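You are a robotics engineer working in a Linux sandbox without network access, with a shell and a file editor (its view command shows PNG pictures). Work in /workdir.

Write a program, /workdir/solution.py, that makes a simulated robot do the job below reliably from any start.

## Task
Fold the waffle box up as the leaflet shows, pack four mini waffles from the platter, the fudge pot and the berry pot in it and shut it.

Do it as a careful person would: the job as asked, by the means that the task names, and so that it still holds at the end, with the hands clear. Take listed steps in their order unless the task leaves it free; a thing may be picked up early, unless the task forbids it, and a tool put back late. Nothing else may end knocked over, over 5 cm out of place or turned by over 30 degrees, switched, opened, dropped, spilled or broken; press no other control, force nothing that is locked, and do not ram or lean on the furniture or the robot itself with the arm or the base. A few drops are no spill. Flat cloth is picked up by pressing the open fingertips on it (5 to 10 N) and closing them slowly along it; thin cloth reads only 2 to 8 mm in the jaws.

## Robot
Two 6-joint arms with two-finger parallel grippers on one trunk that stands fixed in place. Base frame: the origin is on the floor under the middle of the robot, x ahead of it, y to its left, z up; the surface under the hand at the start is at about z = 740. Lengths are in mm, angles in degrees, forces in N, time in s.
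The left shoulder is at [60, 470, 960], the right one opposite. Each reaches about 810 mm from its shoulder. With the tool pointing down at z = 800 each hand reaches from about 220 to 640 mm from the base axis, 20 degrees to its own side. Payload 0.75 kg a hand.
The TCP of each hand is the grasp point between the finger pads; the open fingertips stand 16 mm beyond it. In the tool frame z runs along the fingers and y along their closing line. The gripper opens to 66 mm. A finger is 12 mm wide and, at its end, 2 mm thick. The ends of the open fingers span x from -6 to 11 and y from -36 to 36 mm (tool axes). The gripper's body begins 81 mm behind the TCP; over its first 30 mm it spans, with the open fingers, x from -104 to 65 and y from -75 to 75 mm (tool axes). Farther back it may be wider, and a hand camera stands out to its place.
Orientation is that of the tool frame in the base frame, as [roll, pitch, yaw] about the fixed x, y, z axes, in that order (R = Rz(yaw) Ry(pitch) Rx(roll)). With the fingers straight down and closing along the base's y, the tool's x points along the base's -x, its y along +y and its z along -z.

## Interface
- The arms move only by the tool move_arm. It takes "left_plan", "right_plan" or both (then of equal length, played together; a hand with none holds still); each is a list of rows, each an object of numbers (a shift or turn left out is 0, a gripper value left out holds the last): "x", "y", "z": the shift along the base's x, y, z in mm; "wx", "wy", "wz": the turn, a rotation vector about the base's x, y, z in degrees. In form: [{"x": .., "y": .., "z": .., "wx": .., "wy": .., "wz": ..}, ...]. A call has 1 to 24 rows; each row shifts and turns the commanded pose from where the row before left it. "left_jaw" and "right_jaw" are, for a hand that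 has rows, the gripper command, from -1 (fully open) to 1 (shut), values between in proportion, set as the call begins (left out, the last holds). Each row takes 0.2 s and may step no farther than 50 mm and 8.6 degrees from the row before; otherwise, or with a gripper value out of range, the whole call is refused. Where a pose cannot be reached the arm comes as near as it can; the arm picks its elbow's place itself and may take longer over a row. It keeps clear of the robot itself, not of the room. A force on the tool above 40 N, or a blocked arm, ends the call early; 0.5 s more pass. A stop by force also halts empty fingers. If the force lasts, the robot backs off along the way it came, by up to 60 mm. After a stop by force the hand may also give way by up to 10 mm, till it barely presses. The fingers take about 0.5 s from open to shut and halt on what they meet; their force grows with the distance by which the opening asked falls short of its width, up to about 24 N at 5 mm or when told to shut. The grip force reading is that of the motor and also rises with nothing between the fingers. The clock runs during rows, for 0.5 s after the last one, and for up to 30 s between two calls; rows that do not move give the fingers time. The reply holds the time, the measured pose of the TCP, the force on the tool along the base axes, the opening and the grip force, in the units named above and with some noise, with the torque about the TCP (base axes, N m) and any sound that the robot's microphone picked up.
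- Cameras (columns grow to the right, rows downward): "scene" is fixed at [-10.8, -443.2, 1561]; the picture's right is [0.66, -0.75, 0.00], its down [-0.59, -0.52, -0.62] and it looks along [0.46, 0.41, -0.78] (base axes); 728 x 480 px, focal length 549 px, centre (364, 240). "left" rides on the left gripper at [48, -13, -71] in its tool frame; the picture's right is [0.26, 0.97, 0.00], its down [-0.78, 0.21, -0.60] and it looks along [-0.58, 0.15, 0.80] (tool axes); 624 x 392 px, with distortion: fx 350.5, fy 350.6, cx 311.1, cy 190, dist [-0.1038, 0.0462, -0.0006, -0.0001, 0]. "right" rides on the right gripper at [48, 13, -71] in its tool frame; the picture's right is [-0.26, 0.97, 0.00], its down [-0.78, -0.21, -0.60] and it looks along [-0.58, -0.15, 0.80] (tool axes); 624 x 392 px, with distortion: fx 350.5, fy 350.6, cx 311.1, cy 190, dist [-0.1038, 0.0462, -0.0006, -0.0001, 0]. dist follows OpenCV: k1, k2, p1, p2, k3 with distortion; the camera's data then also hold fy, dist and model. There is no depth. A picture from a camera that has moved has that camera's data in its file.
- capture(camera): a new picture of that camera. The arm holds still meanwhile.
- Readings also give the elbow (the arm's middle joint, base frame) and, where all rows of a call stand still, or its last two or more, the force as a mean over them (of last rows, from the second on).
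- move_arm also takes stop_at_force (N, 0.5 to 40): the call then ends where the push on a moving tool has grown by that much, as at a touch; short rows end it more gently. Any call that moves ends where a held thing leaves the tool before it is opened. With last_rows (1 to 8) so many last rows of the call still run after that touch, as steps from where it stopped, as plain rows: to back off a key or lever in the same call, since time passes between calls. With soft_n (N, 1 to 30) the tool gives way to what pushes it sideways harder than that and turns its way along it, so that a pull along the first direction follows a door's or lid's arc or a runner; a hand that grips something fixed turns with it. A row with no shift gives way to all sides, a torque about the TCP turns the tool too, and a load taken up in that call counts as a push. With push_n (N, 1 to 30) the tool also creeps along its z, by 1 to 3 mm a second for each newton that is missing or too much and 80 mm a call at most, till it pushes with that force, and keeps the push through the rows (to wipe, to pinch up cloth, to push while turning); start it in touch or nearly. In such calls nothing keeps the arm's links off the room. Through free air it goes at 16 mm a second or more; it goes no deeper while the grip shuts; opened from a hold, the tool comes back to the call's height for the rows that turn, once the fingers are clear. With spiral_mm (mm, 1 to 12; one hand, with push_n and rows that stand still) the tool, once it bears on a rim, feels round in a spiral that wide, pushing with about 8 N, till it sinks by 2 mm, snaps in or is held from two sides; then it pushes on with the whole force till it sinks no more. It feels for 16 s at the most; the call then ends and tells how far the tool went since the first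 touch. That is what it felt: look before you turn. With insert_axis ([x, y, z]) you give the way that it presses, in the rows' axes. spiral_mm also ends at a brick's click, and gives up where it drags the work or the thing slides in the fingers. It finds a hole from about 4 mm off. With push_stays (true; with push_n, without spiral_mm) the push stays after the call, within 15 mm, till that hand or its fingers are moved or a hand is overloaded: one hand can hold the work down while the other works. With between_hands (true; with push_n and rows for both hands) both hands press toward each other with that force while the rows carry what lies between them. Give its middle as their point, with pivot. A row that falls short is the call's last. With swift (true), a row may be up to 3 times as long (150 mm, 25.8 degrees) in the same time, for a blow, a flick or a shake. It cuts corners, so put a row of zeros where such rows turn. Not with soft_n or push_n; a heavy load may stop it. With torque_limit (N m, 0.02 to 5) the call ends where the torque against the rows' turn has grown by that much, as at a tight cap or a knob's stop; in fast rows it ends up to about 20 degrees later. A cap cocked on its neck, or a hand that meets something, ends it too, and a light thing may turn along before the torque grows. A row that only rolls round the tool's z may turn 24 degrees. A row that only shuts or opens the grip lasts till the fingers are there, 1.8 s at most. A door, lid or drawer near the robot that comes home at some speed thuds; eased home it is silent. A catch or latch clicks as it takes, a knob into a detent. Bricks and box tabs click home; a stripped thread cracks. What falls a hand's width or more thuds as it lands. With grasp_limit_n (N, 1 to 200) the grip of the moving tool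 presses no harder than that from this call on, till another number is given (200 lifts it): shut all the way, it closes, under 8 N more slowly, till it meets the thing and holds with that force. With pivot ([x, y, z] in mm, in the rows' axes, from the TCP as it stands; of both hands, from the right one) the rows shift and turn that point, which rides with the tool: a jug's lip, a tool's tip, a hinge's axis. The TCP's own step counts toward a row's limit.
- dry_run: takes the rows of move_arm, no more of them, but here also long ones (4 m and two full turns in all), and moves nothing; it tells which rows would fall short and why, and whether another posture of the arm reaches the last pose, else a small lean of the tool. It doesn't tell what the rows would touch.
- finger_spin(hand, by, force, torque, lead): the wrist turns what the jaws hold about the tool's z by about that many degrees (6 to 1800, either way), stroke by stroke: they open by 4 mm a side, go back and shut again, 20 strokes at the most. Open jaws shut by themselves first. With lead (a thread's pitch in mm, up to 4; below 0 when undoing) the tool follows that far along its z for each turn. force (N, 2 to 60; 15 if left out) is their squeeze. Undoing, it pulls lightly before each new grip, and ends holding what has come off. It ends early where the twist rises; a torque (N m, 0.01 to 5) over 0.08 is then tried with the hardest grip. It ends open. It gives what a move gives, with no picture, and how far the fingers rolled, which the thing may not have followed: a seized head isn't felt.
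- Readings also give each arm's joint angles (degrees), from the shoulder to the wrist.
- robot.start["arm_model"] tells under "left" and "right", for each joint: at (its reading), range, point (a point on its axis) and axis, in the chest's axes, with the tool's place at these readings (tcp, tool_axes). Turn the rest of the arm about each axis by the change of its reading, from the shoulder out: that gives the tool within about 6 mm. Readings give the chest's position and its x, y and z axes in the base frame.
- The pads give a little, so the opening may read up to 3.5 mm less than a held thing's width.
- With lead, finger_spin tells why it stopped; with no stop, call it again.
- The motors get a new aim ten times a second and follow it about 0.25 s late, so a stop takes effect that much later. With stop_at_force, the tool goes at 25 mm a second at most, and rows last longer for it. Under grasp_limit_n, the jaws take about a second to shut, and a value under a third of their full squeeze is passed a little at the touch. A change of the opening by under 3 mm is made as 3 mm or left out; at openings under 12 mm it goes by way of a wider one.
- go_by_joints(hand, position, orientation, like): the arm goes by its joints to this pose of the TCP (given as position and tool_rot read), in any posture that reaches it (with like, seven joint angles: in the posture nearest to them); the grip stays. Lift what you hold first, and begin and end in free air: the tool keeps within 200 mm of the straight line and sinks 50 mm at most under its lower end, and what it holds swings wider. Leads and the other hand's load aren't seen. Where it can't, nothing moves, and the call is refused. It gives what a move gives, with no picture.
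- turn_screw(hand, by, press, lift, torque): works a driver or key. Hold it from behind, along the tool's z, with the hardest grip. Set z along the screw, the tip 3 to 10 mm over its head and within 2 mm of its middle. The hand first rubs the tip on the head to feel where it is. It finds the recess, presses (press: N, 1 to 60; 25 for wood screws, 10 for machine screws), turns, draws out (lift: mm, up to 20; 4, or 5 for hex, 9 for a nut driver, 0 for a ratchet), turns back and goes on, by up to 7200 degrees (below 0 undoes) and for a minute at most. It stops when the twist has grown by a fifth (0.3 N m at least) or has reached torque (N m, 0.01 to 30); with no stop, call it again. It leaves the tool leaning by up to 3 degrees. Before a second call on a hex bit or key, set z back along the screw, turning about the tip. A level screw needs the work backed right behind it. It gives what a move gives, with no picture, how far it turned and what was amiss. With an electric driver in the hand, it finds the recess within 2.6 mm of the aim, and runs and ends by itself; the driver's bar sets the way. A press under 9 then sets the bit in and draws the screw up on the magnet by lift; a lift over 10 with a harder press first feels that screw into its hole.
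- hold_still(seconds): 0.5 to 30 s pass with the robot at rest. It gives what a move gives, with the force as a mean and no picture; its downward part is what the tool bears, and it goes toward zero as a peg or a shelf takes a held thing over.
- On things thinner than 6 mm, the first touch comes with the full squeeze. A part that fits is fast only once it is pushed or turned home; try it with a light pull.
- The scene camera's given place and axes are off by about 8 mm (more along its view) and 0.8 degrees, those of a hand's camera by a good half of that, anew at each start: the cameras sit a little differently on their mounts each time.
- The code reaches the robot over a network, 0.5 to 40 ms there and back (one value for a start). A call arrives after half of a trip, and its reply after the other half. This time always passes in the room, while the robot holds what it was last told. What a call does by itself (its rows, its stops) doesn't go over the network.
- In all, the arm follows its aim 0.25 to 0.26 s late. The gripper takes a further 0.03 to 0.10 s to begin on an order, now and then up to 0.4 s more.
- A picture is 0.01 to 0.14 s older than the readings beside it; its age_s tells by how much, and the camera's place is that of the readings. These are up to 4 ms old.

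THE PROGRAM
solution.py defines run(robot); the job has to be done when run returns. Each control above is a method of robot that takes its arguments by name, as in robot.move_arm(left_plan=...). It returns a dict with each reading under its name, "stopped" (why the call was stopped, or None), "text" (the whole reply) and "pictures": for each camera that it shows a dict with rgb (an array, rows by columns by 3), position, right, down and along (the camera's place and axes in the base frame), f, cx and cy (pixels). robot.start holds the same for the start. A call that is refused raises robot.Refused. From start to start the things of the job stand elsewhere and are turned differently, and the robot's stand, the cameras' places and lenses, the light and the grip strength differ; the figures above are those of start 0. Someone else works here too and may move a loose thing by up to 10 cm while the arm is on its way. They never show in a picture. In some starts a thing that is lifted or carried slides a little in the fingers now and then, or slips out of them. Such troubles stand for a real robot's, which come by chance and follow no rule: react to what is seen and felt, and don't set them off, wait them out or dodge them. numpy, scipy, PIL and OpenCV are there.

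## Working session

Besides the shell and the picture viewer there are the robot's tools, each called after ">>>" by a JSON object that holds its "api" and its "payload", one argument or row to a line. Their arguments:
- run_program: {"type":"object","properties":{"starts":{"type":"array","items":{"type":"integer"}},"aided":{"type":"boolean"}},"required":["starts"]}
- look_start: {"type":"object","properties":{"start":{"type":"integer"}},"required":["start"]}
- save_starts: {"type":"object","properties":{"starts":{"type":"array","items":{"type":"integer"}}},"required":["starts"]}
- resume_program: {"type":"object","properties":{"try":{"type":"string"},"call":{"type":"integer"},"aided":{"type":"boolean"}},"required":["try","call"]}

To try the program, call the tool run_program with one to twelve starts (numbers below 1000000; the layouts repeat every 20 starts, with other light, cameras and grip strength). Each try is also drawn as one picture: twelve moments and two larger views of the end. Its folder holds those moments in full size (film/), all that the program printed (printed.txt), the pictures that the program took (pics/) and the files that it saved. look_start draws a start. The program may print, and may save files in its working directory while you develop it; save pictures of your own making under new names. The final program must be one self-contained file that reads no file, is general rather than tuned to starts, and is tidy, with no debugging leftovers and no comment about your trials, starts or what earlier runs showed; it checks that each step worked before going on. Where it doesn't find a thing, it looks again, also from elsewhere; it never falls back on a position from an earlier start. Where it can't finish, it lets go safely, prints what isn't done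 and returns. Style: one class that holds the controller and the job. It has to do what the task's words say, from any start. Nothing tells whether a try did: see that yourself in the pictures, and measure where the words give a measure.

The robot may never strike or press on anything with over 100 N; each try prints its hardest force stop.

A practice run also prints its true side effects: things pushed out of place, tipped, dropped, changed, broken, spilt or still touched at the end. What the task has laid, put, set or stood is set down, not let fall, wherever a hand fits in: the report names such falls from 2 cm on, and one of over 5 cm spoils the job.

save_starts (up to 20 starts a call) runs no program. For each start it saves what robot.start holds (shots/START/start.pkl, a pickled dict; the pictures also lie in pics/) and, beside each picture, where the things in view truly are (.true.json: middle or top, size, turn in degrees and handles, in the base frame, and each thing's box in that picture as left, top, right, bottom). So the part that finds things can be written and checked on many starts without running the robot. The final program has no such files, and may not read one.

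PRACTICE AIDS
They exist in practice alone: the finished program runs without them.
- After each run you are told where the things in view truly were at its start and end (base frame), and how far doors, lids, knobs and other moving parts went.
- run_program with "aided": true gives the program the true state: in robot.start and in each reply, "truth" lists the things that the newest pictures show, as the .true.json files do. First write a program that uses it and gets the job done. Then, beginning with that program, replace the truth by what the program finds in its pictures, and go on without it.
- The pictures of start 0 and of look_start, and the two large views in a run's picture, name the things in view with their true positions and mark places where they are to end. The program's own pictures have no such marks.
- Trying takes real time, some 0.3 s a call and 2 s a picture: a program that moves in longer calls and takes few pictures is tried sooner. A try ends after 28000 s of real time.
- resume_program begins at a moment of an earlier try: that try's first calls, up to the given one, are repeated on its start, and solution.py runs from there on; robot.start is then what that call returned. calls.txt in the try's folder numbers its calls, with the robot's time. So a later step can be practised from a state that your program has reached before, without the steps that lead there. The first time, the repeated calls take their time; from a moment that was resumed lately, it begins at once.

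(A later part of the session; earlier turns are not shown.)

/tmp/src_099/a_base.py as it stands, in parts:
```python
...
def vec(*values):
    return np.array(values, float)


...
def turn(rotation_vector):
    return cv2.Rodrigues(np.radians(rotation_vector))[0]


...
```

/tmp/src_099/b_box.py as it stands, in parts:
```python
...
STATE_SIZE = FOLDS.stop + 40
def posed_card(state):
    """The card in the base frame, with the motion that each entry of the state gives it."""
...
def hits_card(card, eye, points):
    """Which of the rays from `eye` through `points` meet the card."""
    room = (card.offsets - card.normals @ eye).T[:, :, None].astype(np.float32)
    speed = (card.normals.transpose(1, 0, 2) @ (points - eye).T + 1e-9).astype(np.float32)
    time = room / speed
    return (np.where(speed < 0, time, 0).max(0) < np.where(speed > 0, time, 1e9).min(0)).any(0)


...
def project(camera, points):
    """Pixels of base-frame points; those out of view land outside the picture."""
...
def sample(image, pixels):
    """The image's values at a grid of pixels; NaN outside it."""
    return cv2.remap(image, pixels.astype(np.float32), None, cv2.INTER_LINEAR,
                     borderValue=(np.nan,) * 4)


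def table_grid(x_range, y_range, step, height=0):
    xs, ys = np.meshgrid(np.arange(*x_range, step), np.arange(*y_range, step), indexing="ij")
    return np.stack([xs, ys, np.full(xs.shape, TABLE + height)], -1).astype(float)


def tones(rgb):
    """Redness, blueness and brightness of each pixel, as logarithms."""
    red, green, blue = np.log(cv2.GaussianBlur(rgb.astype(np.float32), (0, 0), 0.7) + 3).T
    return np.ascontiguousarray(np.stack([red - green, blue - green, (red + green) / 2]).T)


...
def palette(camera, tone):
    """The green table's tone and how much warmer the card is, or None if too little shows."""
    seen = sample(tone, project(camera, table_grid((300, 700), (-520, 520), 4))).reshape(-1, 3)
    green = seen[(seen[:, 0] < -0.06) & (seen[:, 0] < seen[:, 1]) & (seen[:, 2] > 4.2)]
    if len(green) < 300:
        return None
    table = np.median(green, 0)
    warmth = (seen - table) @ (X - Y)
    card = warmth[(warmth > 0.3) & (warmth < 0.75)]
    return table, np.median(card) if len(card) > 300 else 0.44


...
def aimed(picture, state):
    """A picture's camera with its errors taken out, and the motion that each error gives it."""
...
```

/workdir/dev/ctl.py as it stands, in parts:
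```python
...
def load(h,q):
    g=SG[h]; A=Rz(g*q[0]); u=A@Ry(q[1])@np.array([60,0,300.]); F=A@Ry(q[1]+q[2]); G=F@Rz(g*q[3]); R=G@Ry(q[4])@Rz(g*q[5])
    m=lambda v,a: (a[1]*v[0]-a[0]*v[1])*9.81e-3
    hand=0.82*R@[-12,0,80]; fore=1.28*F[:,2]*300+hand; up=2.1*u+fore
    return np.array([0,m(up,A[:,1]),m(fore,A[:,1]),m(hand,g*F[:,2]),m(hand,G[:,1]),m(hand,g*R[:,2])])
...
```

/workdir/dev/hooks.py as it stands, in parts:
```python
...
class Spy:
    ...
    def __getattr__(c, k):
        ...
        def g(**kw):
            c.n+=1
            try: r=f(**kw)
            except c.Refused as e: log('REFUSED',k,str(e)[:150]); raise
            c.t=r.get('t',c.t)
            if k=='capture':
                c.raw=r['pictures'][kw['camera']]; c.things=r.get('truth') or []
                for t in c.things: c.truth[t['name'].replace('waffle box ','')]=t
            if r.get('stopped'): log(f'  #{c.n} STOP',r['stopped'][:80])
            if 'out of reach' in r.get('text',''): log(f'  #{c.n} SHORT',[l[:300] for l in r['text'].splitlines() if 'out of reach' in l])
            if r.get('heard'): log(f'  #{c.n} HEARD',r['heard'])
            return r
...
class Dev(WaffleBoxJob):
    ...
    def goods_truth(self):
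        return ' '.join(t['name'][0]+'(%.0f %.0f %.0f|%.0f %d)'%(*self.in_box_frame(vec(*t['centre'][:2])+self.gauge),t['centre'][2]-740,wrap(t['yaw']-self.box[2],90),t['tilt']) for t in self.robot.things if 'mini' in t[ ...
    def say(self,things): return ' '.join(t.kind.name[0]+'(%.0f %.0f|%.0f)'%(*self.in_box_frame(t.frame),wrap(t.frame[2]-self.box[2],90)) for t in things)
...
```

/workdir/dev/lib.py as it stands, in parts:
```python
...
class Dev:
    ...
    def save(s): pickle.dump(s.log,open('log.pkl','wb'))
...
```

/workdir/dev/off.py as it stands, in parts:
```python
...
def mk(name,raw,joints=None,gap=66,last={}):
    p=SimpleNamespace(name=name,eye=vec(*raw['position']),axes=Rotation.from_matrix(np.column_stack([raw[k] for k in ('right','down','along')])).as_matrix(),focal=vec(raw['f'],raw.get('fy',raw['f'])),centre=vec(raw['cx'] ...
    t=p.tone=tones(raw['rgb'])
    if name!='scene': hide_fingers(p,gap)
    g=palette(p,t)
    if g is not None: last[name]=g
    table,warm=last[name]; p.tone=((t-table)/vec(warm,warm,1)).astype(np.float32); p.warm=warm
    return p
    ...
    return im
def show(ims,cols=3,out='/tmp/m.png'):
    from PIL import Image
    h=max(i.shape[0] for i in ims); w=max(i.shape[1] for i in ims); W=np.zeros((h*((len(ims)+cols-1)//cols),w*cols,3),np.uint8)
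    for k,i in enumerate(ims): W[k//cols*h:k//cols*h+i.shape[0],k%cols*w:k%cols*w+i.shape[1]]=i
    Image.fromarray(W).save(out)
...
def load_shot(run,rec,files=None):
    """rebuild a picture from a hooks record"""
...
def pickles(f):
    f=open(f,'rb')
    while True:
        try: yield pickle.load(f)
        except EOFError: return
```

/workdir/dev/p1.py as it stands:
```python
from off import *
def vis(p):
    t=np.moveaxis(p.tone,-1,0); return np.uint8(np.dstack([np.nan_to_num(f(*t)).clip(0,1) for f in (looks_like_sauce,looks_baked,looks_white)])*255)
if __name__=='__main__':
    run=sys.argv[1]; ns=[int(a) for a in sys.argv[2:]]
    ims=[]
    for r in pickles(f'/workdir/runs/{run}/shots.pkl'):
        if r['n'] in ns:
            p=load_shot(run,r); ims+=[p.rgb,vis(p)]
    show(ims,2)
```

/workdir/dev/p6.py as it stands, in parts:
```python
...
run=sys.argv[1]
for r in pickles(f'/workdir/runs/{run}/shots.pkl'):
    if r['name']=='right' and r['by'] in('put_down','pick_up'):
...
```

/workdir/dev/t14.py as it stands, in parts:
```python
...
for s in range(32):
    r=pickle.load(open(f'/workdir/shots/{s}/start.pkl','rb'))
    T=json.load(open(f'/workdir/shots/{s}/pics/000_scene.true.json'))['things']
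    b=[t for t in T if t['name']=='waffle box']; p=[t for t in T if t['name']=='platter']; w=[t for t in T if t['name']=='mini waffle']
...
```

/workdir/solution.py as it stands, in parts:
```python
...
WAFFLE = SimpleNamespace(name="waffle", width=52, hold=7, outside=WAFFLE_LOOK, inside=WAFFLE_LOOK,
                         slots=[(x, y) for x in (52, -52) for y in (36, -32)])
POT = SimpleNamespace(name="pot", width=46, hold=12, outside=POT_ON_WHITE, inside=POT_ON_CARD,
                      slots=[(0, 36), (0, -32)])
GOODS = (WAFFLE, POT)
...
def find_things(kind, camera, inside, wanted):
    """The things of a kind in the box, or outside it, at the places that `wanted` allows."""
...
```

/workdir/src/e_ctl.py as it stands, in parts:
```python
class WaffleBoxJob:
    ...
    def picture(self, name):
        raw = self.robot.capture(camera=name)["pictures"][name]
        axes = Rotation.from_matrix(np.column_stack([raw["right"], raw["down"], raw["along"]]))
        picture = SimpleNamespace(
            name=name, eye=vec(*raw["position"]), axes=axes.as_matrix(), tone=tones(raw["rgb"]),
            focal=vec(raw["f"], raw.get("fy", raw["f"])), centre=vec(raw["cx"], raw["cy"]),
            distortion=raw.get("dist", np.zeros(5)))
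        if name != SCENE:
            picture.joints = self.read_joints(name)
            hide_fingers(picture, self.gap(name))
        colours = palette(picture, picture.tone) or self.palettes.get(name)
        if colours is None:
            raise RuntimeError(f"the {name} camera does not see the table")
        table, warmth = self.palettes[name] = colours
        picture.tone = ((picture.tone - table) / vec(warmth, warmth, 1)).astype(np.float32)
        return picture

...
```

```bash
cd /workdir/dev && cat > q1.py <<'E'
from off import *
rows=[]
for s in range(92):
    S=pickle.load(open(f'/workdir/shots/{s}/start.pkl','rb'))
    T=json.load(open(f'/workdir/shots/{s}/pics/000_scene.true.json'))
    T=T if isinstance(T,list) else T.get('things',T)
    b=[t for t in T if t['name']=='waffle box'][0]
    st=np.zeros(STATE_SIZE); st[:3]=*b['centre'][:2],b['yaw']; card=posed_card(st)
    for name,raw in S['pictures'].items():
        p=SimpleNamespace(name=name,eye=vec(*raw['position']),axes=Rotation.from_matrix(np.column_stack([raw[k] for k in ('right','down','along')])).as_matrix(),focal=vec(raw['f'],raw.get('fy',raw['f'])),centre=vec(raw['cx'],raw['cy']),distortion=vec(*raw.get('dist',(0,)*5)))
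        t=tones(raw['rgb']); g=table_grid((300,700),(-520,520),4)
        seen=sample(t,project(p,g)).reshape(-1,3); on=hits_card(card,p.eye,g.reshape(-1,3))
        ok=np.isfinite(seen[:,0])&(seen[:,2]>4.3)
        tb=seen[ok&~on]; cd=seen[ok&on]
        tb=tb[tb[:,0]<np.percentile(tb[:,0],20)+0.1]
        rows.append((s,['scene','left','right'].index(name),len(tb),*np.median(tb,0),len(cd),*(np.median(cd,0) if len(cd)>50 else [np.nan]*3)))
R=np.array(rows); np.save('/tmp/pal.npy',R)
for c in range(3):
    r=R[R[:,1]==c]
    print(['scene','left','right'][c])
    for k,n in ((3,'table red'),(4,'table blue'),(5,'table bright'),(7,'card red'),(8,'card blue'),(9,'card bright')): print('  ',n,np.nanpercentile(r[:,k],[0,5,50,95,100]))
    print('   d red',np.nanpercentile(r[:,7]-r[:,3],[0,5,50,95,100]),'d blue',np.nanpercentile(r[:,8]-r[:,4],[0,5,50,95,100]),'d br',np.nanpercentile(r[:,9]-r[:,5],[0,5,50,95,100]))
    print('   greenness table',np.nanpercentile(r[:,3]+r[:,4],[0,5,50,95,100]),'card',np.nanpercentile(r[:,7]+r[:,8],[0,5,50,95,100]))
    print('   warmth table',np.nanpercentile(r[:,3]-r[:,4],[0,5,50,95,100]),'card',np.nanpercentile(r[:,7]-r[:,8],[0,5,50,95,100]),'diff',np.nanpercentile(r[:,7]-r[:,8]-r[:,3]+r[:,4],[0,5,50,95,100]))
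im=np.full((700,900,3),255,np.uint8)
f=lambda r,b:(int(450+r*900),int(200-b*900))
cv2.line(im,f(-1,0),f(1,0),(0,0,0)); cv2.line(im,f(0,-1),f(0,1),(0,0,0))
for r in R:
    cv2.circle(im,f(r[3],r[4]),3,[(0,160,0),(0,160,160),(0,0,200)][int(r[1])],-1)
    if np.isfinite(r[7]): cv2.circle(im,f(r[7],r[8]),3,[(200,100,0),(200,0,0),(200,0,200)][int(r[1])],-1)
Image.fromarray(im).save('/tmp/m.png')
E
python3 q1.py
```

```text
scene
   table red [-0.34 -0.31 -0.24 -0.16 -0.11]
   table blue [-0.19 -0.16 -0.11 -0.08 -0.04]
   table bright [4.85 4.91 5.02 5.17 5.4 ]
   card red [-0.    0.03  0.09  0.15  0.16]
   card blue [-0.33 -0.3  -0.24 -0.18 -0.15]
   card bright [5.06 5.1  5.21 5.32 5.55]
   d red [0.22 0.26 0.33 0.4  0.41] d blue [-0.16 -0.16 -0.13 -0.1  -0.08] d br [0.11 0.12 0.18 0.25 0.27]
   greenness table [-0.45 -0.42 -0.36 -0.28 -0.24] card [-0.22 -0.2  -0.16 -0.1  -0.07]
   warmth table [-0.25 -0.22 -0.13 -0.01  0.05] card [0.18 0.23 0.32 0.43 0.47] diff [0.3  0.36 0.46 0.55 0.56]
left
   table red [-0.31 -0.28 -0.23 -0.16 -0.11]
   table blue [-0.21 -0.15 -0.11 -0.07 -0.04]
   table bright [4.87 4.91 5.06 5.25 5.28]
   card red [-0.02  0.05  0.09  0.13  0.22]
   card blue [-0.36 -0.3  -0.24 -0.18 -0.14]
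   card bright [5.04 5.1  5.23 5.36 5.41]
   d red [0.25 0.26 0.32 0.36 0.39] d blue [-0.17 -0.16 -0.13 -0.1  -0.09] d br [0.07 0.1  0.16 0.23 0.25]
   greenness table [-0.43 -0.39 -0.34 -0.27 -0.23] card [-0.21 -0.2  -0.15 -0.11 -0.08]
   warmth table [-0.24 -0.2  -0.11 -0.03  0.11] card [0.17 0.25 0.33 0.42 0.58] diff [0.35 0.37 0.45 0.52 0.54]
right
   table red [-0.37 -0.3  -0.22 -0.18 -0.17]
   table blue [-0.17 -0.16 -0.11 -0.06 -0.04]
   table bright [4.76 4.9  5.06 5.26 5.35]
   card red [-0.17  0.05  0.09  0.14  0.17]
   card blue [-0.33 -0.3  -0.24 -0.18 -0.12]
   card bright [4.97 5.05 5.22 5.39 5.47]
   d red [0.02 0.26 0.32 0.38 0.41] d blue [-0.18 -0.16 -0.13 -0.1   0.  ] d br [0.01 0.06 0.15 0.24 0.25]
   greenness table [-0.43 -0.41 -0.34 -0.28 -0.24] card [-0.29 -0.21 -0.15 -0.11 -0.08]
   warmth table [-0.32 -0.21 -0.12 -0.03 -0.  ] card [-0.04  0.22  0.33  0.44  0.5 ] diff [0.02 0.38 0.45 0.53 0.56]
```

View /tmp/m.png

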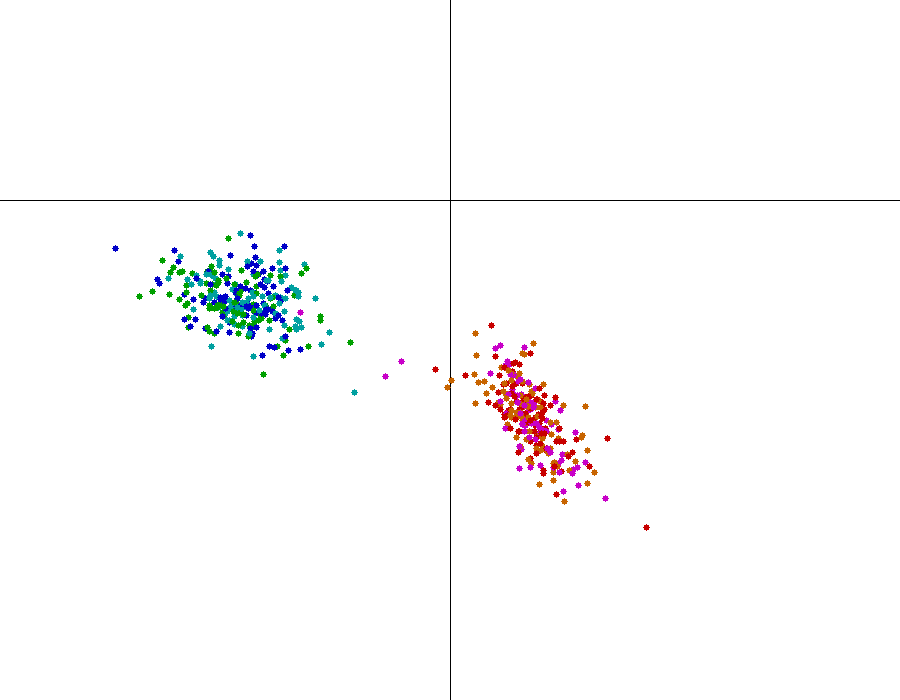

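```bash
cd /workdir && python3 - <<'E'
import re
p='src/b_box.py'; s=open(p).read()
old='''    green = seen[(seen[:, 0] < -0.06) & (seen[:, 0] < seen[:, 1]) & (seen[:, 2] > 4.2)]
    if len(green) < 300:
        return None
    table = np.median(green, 0)
'''
new='''    lit = seen[seen[:, 2] > 4.2]
    if len(lit) < 300 or (greenest := np.sort(lit[:, 0])[299]) > -0.05:
        return None
    table = np.median(lit[lit[:, 0] < greenest + 0.16], 0)
'''
assert old in s; open(p,'w').write(s.replace(old,new))
E
cd dev && cat > q2.py <<'E'
from off import *
R=np.load('/tmp/pal.npy'); out=[]
for r in R:
    s=int(r[0]); name=['scene','left','right'][int(r[1])]
    S=pickle.load(open(f'/workdir/shots/{s}/start.pkl','rb')); raw=S['pictures'][name]
    p=SimpleNamespace(name=name,eye=vec(*raw['position']),axes=Rotation.from_matrix(np.column_stack([raw[k] for k in ('right','down','along')])).as_matrix(),focal=vec(raw['f'],raw.get('fy',raw['f'])),centre=vec(raw['cx'],raw['cy']),distortion=vec(*raw.get('dist',(0,)*5)))
    g=palette(p,tones(raw['rgb']))
    if g is None: print(s,name,'None',r[2]); continue
    out.append([*(g[0]-r[3:6]),g[1]-(r[7]-r[8]-r[3]+r[4]),g[1]])
    if np.abs(out[-1][:2]).max()>0.04 or abs(out[-1][3])>0.06: print(s,name,np.array(out[-1]),r[2],r[6])
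print(np.nanpercentile(out,[0,5,50,95,100],axis=0))
E
python3 q2.py
```

```text
12 right [ 0.   -0.   -0.   -0.08  0.44] 5231.0 102.0
51 right [ 0.   -0.   -0.    0.06  0.44] 4634.0 139.0
52 right [ 0.   -0.   -0.    0.06  0.44] 4844.0 113.0
71 right [ 0.    0.   -0.    0.2   0.44] 4293.0 54.0
86 right [0.   0.   0.   0.42 0.44] 4082.0 86.0
[[-0.   -0.   -0.02 -0.08  0.35]
 [-0.   -0.   -0.   -0.01  0.38]
 [ 0.    0.    0.    0.    0.45]
 [ 0.01  0.    0.02  0.02  0.53]
 [ 0.02  0.01  0.04  0.42  0.56]]
```

```bash
cd /workdir/dev && cat > q3.py <<'E'
from off import *
def one(s):
    S=pickle.load(open(f'/workdir/shots/{s}/start.pkl','rb')); raw=S['pictures']['right']
    T=json.load(open(f'/workdir/shots/{s}/pics/000_right.true.json')); T=T if isinstance(T,list) else T.get('things',T)
    p=mk('right',raw,np.delete(S['right_joint angles'],2),S['right_finger_gap'])
    cam=aimed(p,np.zeros(STATE_SIZE))
    things=[t for k in GOODS for t in find_things(k,cam,False,lambda g:g[...,1]<-130)]
    true=[t for t in T if 'mini' in t['name'] or 'pot' in t['name']]
    return s,sum(t.kind is WAFFLE for t in things),sum(t.kind is POT for t in things),sum('mini' in t['name'] for t in true),sum('pot' in t['name'] for t in true),p,things
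if __name__=='__main__':
    bad=[]
    for s in range(92):
        r=one(s)
        if r[1:3]!=(4,2): print(r[:5],end=' ',flush=True); bad.append(s)
    print(len(bad))
E
time python3 q3.py
```

```text
(0, 4, 1, 4, 2) (1, 4, 1, 4, 2) (2, 3, 2, 4, 2) (3, 3, 2, 4, 2) (5, 2, 0, 4, 2) (6, 2, 1, 4, 2) (7, 2, 1, 4, 2) (8, 2, 1, 4, 2) (9, 2, 1, 4, 2) (10, 2, 0, 4, 2) (11, 2, 0, 4, 2) (12, 4, 1, 4, 2) (13, 2, 0, 4, 2) (14, 3, 1, 4, 2) (18, 3, 0, 4, 2) (19, 3, 0, 4, 2) (20, 3, 1, 4, 2) (21, 3, 1, 4, 2) (22, 3, 1, 4, 2) (23, 3, 2, 4, 2) (24, 3, 1, 4, 2) (26, 3, 1, 4, 2) (27, 3, 1, 4, 2) (28, 4, 1, 4, 2) (29, 2, 1, 4, 2) (30, 2, 0, 4, 2) (32, 3, 1, 4, 2) (34, 3, 1, 4, 2) (37, 2, 1, 4, 2) (38, 3, 1, 4, 2) (39, 2, 0, 4, 2) (40, 3, 1, 4, 2) (41, 4, 1, 4, 2) (42, 3, 2, 4, 2) (43, 2, 1, 4, 2) (44, 3, 1, 4, 2) (45, 3, 1, 4, 2) (46, 4, 1, 4, 2) (47, 2, 1, 4, 2) (48, 2, 1, 4, 2) (49, 3, 1, 4, 2) (50, 3, 2, 4, 2) (51, 2, 0, 4, 2) (52, 0, 0, 4, 2) (53, 2, 0, 4, 2) (55, 2, 0, 4, 2) (56, 2, 2, 4, 2) (57, 3, 2, 4, 2) (58, 3, 0, 4, 2) (59, 4, 1, 4, 2) (61, 3, 1, 4, 2) (62, 3, 1, 4, 2) (63, 3, 1, 4, 2) (64, 3, 1, 4, 2) (65, 3, 1, 4, 2) (66, 2, 0, 4, 2) (67, 3, 1, 4, 2) (68, 2, 1, 4, 2) (69, 4, 1, 4, 2) (70, 2, 0, 4, 2) (71, 0, 0, 4, 2) (72, 2, 1, 4, 2) (75, 3, 2, 4, 2) (76, 3, 1, 4, 2) (77, 2, 0, 4, 2) (78, 3, 0, 4, 2) (79, 2, 0, 4, 2) (81, 4, 1, 4, 2) (83, 3, 2, 4, 2) (84, 3, 2, 4, 2) (85, 3, 1, 4, 2) (86, 1, 1, 4, 2) (87, 2, 0, 4, 2) (88, 2, 1, 4, 2) (89, 2, 0, 4, 2) (90, 3, 1, 4, 2) (91, 2, 1, 4, 2) 77/workdir/src/a_base.py:32: RuntimeWarning: invalid value encountered in divide
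  return v / np.linalg.norm(v, axis=-1, keepdims=True)

real	0m20.373s
user	0m20.397s
sys	0m0.140s
```

```bash
cd /workdir/dev && cat > q4.py <<'E'
from q3 import *
from p1 import vis
ims=[]
for s in map(int,sys.argv[1:]):
    r=one(s); p=r[5]; a=p.rgb.copy(); cv2.putText(a,f'{s} w{p.warm:.2f} {r[1:3]}',(5,380),0,0.8,(255,0,0),2)
    ims+=[a[::2,::2],vis(p)[::2,::2]]
show(ims,6)
E
python3 q4.py 52 71 86 5 10 13 51 53 55 66 70 77 2>/dev/null
```

```text
(no output)
```

View /tmp/m.png

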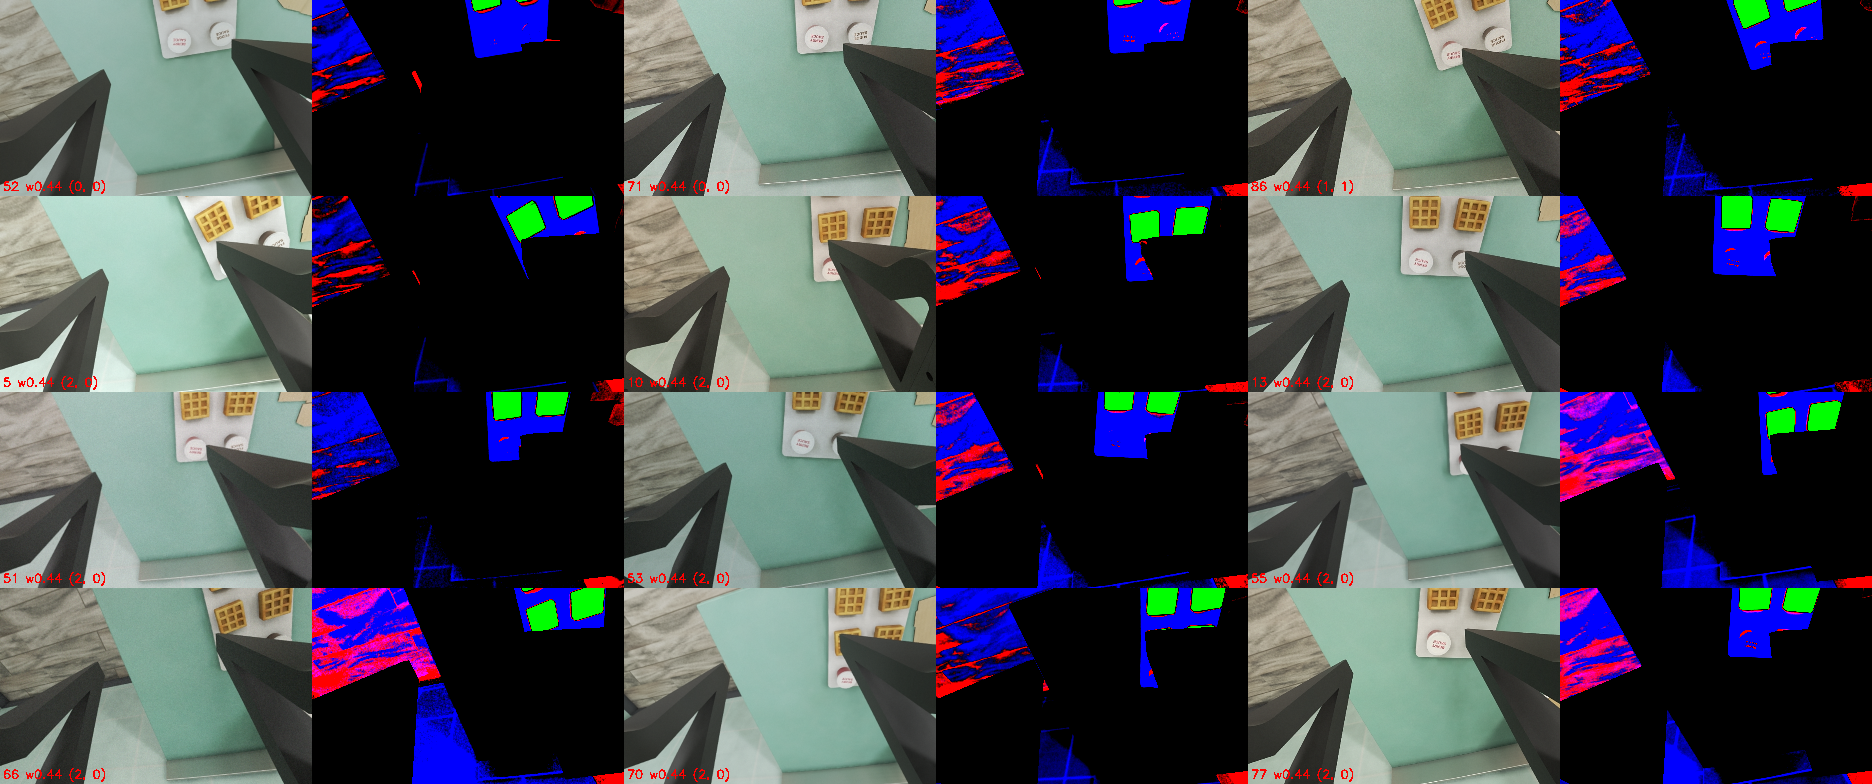

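```bash
cd /workdir; awk '/^== 13/{f=1} /^== 14/{f=0} f' runs/103_start0/trace.txt | grep -vE 'look_in_box|approach:|in box|seek:' | cut -c1-200 | head -90
```

```text
== 13 #494 t1072 pack the waffles and the pots
    #495 bring_tray:1094 r 28.5,-86.3,23.8 g 8.5 24 F 2,0,-3 lag -1,-0,1
    #496 carry:1048 r 32.8,-176.1,24.1 g 8.5 24 F 4,5,-4 lag -1,1,1
  #498 t1075 look l (371 -29 3) d(1.9 -0.7 0.1|1) flap=61/65 top=90/86 189:9 
    #499 bring_tray:1098 r 26.9,-90.0,21.9 g 8.5 24 F -1,-0,15 lag -1,2,3
    #500 leave_tray_at:1106 r 27.8,-89.1,22.8 g 8.5 24 F -0,-0,-1 lag -1,1,2
    #501 leave_tray_at:1107 r 28.2,-76.5,24.6 28.5,-108.0,24.5 g 31.5 0 F 2,2,-2 lag -2,0,0
    #502 leave_tray_at:1108 r 26.7,-76.0,98.1 27.0,-107.5,98.2 g 31.5 0 F 1,-0,-3 lag -0,-0,2
  #505 t1082 look r (371 -30 3) d(2.0 -2.3 0.2|0) in=90/94 bw=37/37 206:3 
      true m(100 -230 18|8 0) m(30 -327 18|7 0) m(115 -313 18|13 0) m(15 -245 18|12 0) f(185 -216 24|19 0) b(200 -299 24|-1 0)
    #507 seek w(115 -313|11) w(100 -230|9) w(29 -326|5) w(14 -244|15) p(196 -297|-3) p(181 -214|-3)
      true m(100 -230 18|8 0) m(30 -327 18|7 0) m(115 -313 18|13 0) m(15 -245 18|12 0) f(185 -216 24|19 0) b(200 -299 24|-1 0)
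    #508 pick_up:1469 r -5.4,-297.5,138.2 0.3,-362.7,138.3 g 65.5 0 F -1,1,2 lag -2,1,-1
    #509 pick_up:1470 r -4.7,-297.6,74.4 0.5,-362.9,74.7 g 65.5 0 F -0,1,2 lag -2,1,-0
    #511 pick_up:1478 r 25.9,-293.4,44.7 33.8,-358.5,44.4 g 65.5 0 F -2,-1,1 lag -0,0,1
    #512 pick_up:1479 r 26.4,-292.6,44.8 34.4,-357.6,45.0 g 65.5 0 F 1,-0,-3 lag -1,-0,1
    #513 pick_up:1479 r 25.7,-292.2,45.1 33.2,-357.2,44.9 g 65.5 0 F 2,2,-3 lag 0,-1,0
    #514 pick_up:1479 r 26.5,-292.8,45.8 34.7,-357.8,45.9 g 65.5 0 F 3,1,-2 lag -1,-0,-0
    #515 pick_up:1479 r 26.5,-292.8,45.8 34.7,-357.8,45.8 g 65.5 0 F 4,1,-2 lag -1,-0,-0
    #516 pick_up:1480 r 25.8,-294.0,14.9 33.4,-359.0,15.1 g 65.5 0 F 1,0,3 lag 0,1,0
    #517 pick_up:1481 r 25.5,-292.7,14.8 32.9,-357.8,14.5 g 65.5 0 F 2,-0,-2 lag 1,-0,1
    #518 pick_up:1481 r 25.7,-293.3,14.7 33.6,-358.3,15.0 g 65.5 0 F 3,1,-3 lag 0,0,1
    #519 pick_up:1482 r 26.3,-301.0,15.6 31.9,-346.2,15.4 g 45.5 3 F 1,0,-0 lag 1,-2,0
    #520 pick_up:1486 r 26.1,-302.0,69.1 31.8,-347.2,69.1 g 45.5 3 F 0,1,-3 lag 1,-1,2
    #520 pick w(29 -326|5) az 8 h 8.0 True 45.5
    #521 put_down:1495 r 55.0,59.0,71.8 55.0,13.5,71.7 g 45.5 3 F -5,-8,0 lag -1,-0,-0
  #522 t1104 look  (371 -30 3) d(1.7 -2.0 -0.0|0) 158:2  held(1 -1 3|1) g46
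    #523 put_down:1501 r 54.8,57.3,43.5 54.9,11.8,43.7 g 45.5 2 F -3,-2,2 lag -1,1,1
    #524 put_down:1502 r 55.1,57.8,42.5 55.3,12.3,42.6 g 45.5 2 F 0,2,-2 lag -1,1,2
    #525 put_down:1502 r 53.8,59.1,42.7 54.1,13.6,42.8 g 45.5 3 F 1,1,-3 lag 0,-0,2
    #526 put_down:1501 r 53.5,58.1,15.9 53.9,12.6,15.9 g 45.5 2 F -0,1,1 lag 0,0,1
    #527 put_down:1501 r 53.3,57.5,11.1 53.6,12.0,11.2 g 45.5 3 F -2,-2,3 lag 1,1,1
    #528 put_down:1502 r 54.2,58.6,10.6 54.2,13.1,10.7 g 45.5 3 F -5,-7,3 lag -0,-0,1
    #529 put_down:1502 r 54.3,58.9,10.5 54.4,13.4,10.5 g 45.5 2 F 4,4,-3 lag -0,-0,2
    #530 put_down:1503 r 53.4,64.6,8.5 53.7,5.9,8.7 g 58.7 0 F 7,8,-2 lag 1,1,3
    #531 put_down:1505 r 54.0,66.1,95.3 54.4,7.4,95.4 g 58.7 0 F 0,1,-2 lag -0,-1,2
    #531 put [52. 36.] held at m(54 35 74|0 1) m(17 -246 18|12 0) m(116 -313 18|13 0) f(186 -215 24|19 0) b(201 -298 24|-1 0) m(102 -230 18|8 0)
  #534 t1115 look r (371 -30 3) d(2.0 -2.2 0.2|0) in=90/94 207:2 
      true m(53 35 13|-0 0) m(15 -245 18|12 0) m(115 -313 18|13 0) f(185 -216 24|19 0) b(200 -299 24|-1 0) m(100 -230 18|8 0)
    #536 seek w(114 -311|13) w(100 -230|10) w(15 -244|11) p(197 -297|-3) p(182 -214|-3)
      true m(53 35 13|-0 0) m(15 -245 18|12 0) m(115 -313 18|13 0) f(185 -216 24|19 0) b(200 -299 24|-1 0) m(100 -230 18|8 0)
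    #537 pick_up:1469 r -21.8,-217.8,137.5 -9.4,-282.1,137.8 g 65.5 0 F -0,-1,2 lag -2,0,-0
    #538 pick_up:1470 r -21.0,-217.5,75.8 -8.6,-281.8,75.8 g 65.5 0 F -0,1,2 lag -3,-0,-1
    #540 pick_up:1478 r 10.7,-209.7,45.7 24.3,-273.8,45.6 g 65.5 0 F -2,-0,2 lag -2,-1,-0
    #541 pick_up:1479 r 10.3,-211.0,45.1 24.0,-275.1,45.4 g 65.5 0 F 1,-0,-2 lag -1,0,0
    #542 pick_up:1479 r 9.6,-210.9,45.8 23.2,-275.0,45.8 g 65.5 0 F 3,2,-3 lag -1,-0,-0
    #543 pick_up:1480 r 11.0,-210.7,21.3 24.5,-275.0,21.3 g 65.7 0 F -5,-1,18 lag -2,-0,-6
    #544 pick_up:1481 r 12.7,-209.4,18.7 26.2,-273.9,18.6 g 65.9 1 F -6,-2,20 lag -4,-1,-3
    #545 pick_up:1481 r 13.0,-209.6,18.1 26.6,-273.7,17.9 g 65.5 0 F -2,-1,20 lag -4,-1,-2
    #546 pick_up:1481 r 12.9,-209.6,17.8 26.7,-273.7,17.7 g 65.5 0 F 0,1,22 lag -4,-1,-2
    #547 pick_up:1481 r 11.2,-209.9,17.6 26.3,-273.6,17.7 g 65.5 0 F 3,1,19 lag -3,-1,-2
    #548 pick_up:1482 r 5.4,-217.7,9.4 15.6,-267.5,9.5 g 50.8 3 F 3,2,14 lag 5,-0,6
    #549 pick_up:1486 r 8.3,-227.6,68.2 15.0,-258.9,68.2 g 32.0 0 F 0,0,-3 lag 4,0,3
    #549 pick w(15 -244|11) az 14 h 8.0 False 32.0
  #552 t1139 look r (371 -30 3) d(2.0 -2.3 0.2|0) in=90/94 210:3 
      true m(53 35 13|-0 0) m(33 -307 14|28 0) m(115 -314 18|14 0) m(99 -232 18|9 0) f(183 -216 24|20 0) b(199 -299 24|-0 0)
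    #554 seek w(114 -313|9) w(99 -230|9) w(32 -305|29) p(196 -297|-3) p(181 -215|-3)
      true m(53 35 13|-0 0) m(33 -307 14|28 0) m(115 -314 18|14 0) m(99 -232 18|9 0) f(183 -216 24|20 0) b(199 -299 24|-0 0)
    #555 pick_up:1469 r 62.4,-202.1,137.4 72.7,-267.4,137.3 g 66.1 0 F -4,-2,0 lag -1,-0,0
    #556 pick_up:1470 r 62.6,-203.2,75.1 72.6,-268.5,75.2 g 66.1 0 F 0,1,2 lag -2,1,-1
    #558 pick_up:1478 r 94.8,-197.2,46.0 104.8,-262.6,46.2 g 66.1 0 F -3,-1,0 lag -0,0,-1
    #559 pick_up:1480 r 96.6,-196.7,15.8 106.7,-262.0,15.7 g 66.1 0 F -0,-0,2 lag -2,-0,-0
    #560 pick_up:1481 r 94.1,-197.3,14.6 104.1,-262.6,14.7 g 66.1 0 F 4,1,-3 lag 1,0,1
    #561 pick_up:1481 r 94.0,-196.9,14.7 104.3,-262.2,14.8 g 66.1 0 F 3,2,-2 lag 1,-0,1
    #562 pick_up:1481 r 94.4,-197.6,15.1 104.7,-262.9,15.2 g 66.1 0 F 3,2,-2 lag 0,0,0
    #563 pick_up:1482 r 96.7,-208.0,16.3 103.8,-252.9,16.4 g 45.5 2 F 3,3,0 lag -1,1,-1
    #564 pick_up:1486 r 94.9,-207.9,67.5 102.0,-252.8,67.6 g 45.5 3 F 0,-0,-3 lag 1,1,4
    #564 pick w(99 -230|9) az 12 h 8.0 True 45.5
    #565 put_down:1495 r 54.0,-7.7,71.8 54.4,-53.2,71.9 g 45.5 3 F -3,-4,0 lag -0,-2,-0
  #566 t1157 look  (371 -30 3) d(2.0 -2.2 0.1|0) 164:3  held(1 -2 2|0) g46
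    #567 put_down:1501 r 55.7,-8.7,45.5 56.0,-54.2,45.4 g 45.5 2 F 0,1,2 lag -2,-1,-1
    #568 put_down:1502 r 54.4,-9.9,43.1 54.7,-55.4,43.2 g 45.5 3 F 4,5,-2 lag -1,1,1
    #569 put_down:1502 r 54.2,-9.9,43.0 54.5,-55.4,43.1 g 45.5 3 F 4,4,-3 lag -0,1,1
    #570 put_down:1501 r 53.6,-11.0,14.3 53.8,-56.5,14.6 g 45.5 2 F 0,-0,2 lag 0,2,2
    #571 put_down:1502 r 53.4,-9.9,14.2 53.6,-55.4,14.3 g 45.5 3 F 4,5,-2 lag 1,1,2
    #572 put_down:1502 r 53.8,-9.3,14.3 54.1,-54.8,14.3 g 45.5 3 F 2,2,-2 lag 0,0,2
    #573 put_down:1501 r 54.0,-8.8,11.7 54.4,-54.3,11.6 g 45.5 2 F 0,-0,1 lag -0,-0,0
    #574 put_down:1503 r 53.7,-3.0,9.1 54.1,-61.4,9.1 g 58.5 0 F -2,-3,1 lag 0,0,3
    #575 put_down:1505 r 54.0,-2.9,94.4 54.2,-61.4,94.6 g 58.5 0 F 1,0,-2 lag -0,0,3
    #575 put [ 52. -32.] held at m(53 35 13|-0 0) m(33 -307 14|28 0) m(53 -32 73|1 0) m(115 -314 18|14 0) f(184 -215 24|20 0) b(199 -298 24|-0 0)
  #578 t1168 look r (371 -30 3) d(2.0 -2.4 0.2|0) in=90/94 210:2 
      true m(53 35 13|-0 0) m(33 -307 14|28 0) m(53 -33 13|1 0) m(115 -314 18|14 0) f(183 -216 24|20 0) b(199 -298 24|-0 0)
    #580 seek w(115 -314|12) w(31 -305|21) p(196 -298|-3) p(181 -216|-3)
      true m(53 35 13|-0 0) m(33 -307 14|28 0) m(53 -33 13|1 0) m(115 -314 18|14 0) f(183 -216 24|20 0) b(199 -298 24|-0 0)
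    #581 pick_up:1469 r -9.9,-285.9,138.5 13.0,-347.3,138.5 g 65.5 0 F -0,-0,2 lag -2,-0,-1
    #582 pick_up:1470 r -10.4,-286.4,75.3 12.7,-347.7,75.4 g 65.5 0 F 0,-1,2 lag -1,-0,-1
    #584 pick_up:1478 r 18.9,-276.0,45.3 49.5,-333.9,45.4 g 65.5 0 F -2,-1,1 lag -1,1,0
    #585 pick_up:1479 r 20.2,-274.3,45.3 50.5,-332.4,45.2 g 65.5 0 F 3,1,-2 lag -3,-1,0
    #586 pick_up:1479 r 18.0,-275.4,45.3 48.4,-333.4,45.4 g 65.5 0 F 4,1,-3 lag -0,-0,0
    #587 pick_up:1480 r 16.0,-277.0,14.2 46.2,-335.1,14.1 g 65.5 0 F -1,-1,2 lag 2,2,1
```

```bash
cd /workdir/dev && cat > q5.py <<'E'
from off import *
run=sys.argv[1]; ns=[int(a) for a in sys.argv[2:]]; ims=[]
for r in pickles(f'/workdir/runs/{run}/shots.pkl'):
    if r['n'] in ns:
        p=load_shot(run,r); st=r['state']; B=turn(st[2]*Z)[:2,:2]
        print(r['n'],r['name'],r['by'],' '.join(t['name'][0]+'(%.0f %.0f %.0f|%.0f %d)'%(*((vec(*t['centre'][:2])-st[:2])@B),t['centre'][2]-740,t['yaw']-st[2],t['tilt']) for t in r['truth'] if 'mini' in t['name'] or 'pot' in t['name'] or 'platter' in t['name']))
        im=p.rgb if p.name!='scene' else cv2.resize(p.rgb,(595,392))
        cv2.putText(im,str(r['n']),(5,20),0,0.7,(255,0,0),2); ims.append(im)
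show(ims,3)
E
python3 q5.py 103_start0 536 539 550 551 552 554; grep -n -i -E "moved|someone|broken|slip" ../runs/103_start0/*.txt | head
```

```text
536 right seek m(51 37 13|-90 0) m(14 -243 18|-78 0) m(113 -311 18|-77 0) f(183 -213 24|-71 0) b(198 -296 24|-91 0) m(99 -228 18|-82 0) p(104 -269 4|-80 0)
539 right pick_up m(51 37 13|-90 0) m(14 -243 18|-78 0) m(113 -311 18|-77 0) f(183 -213 24|-71 0) b(198 -296 24|-91 0) m(99 -228 18|-82 0) p(104 -269 4|-80 0)
551 scene look m(51 37 13|-90 0) m(31 -305 14|-62 0) m(113 -312 18|-76 0) m(97 -230 18|-81 0) f(181 -213 24|-70 0) b(197 -296 24|-90 0)
552 right look m(51 37 13|-90 0) m(31 -305 14|-62 0) m(113 -312 18|-76 0) m(97 -230 18|-81 0) f(181 -213 24|-70 0) b(197 -296 24|-90 0)
554 right seek m(51 38 13|-90 0) m(31 -305 14|-62 0) m(113 -311 18|-76 0) m(97 -229 18|-81 0) f(181 -213 24|-70 0) b(197 -296 24|-90 0) p(104 -271 4|-79 0)
```

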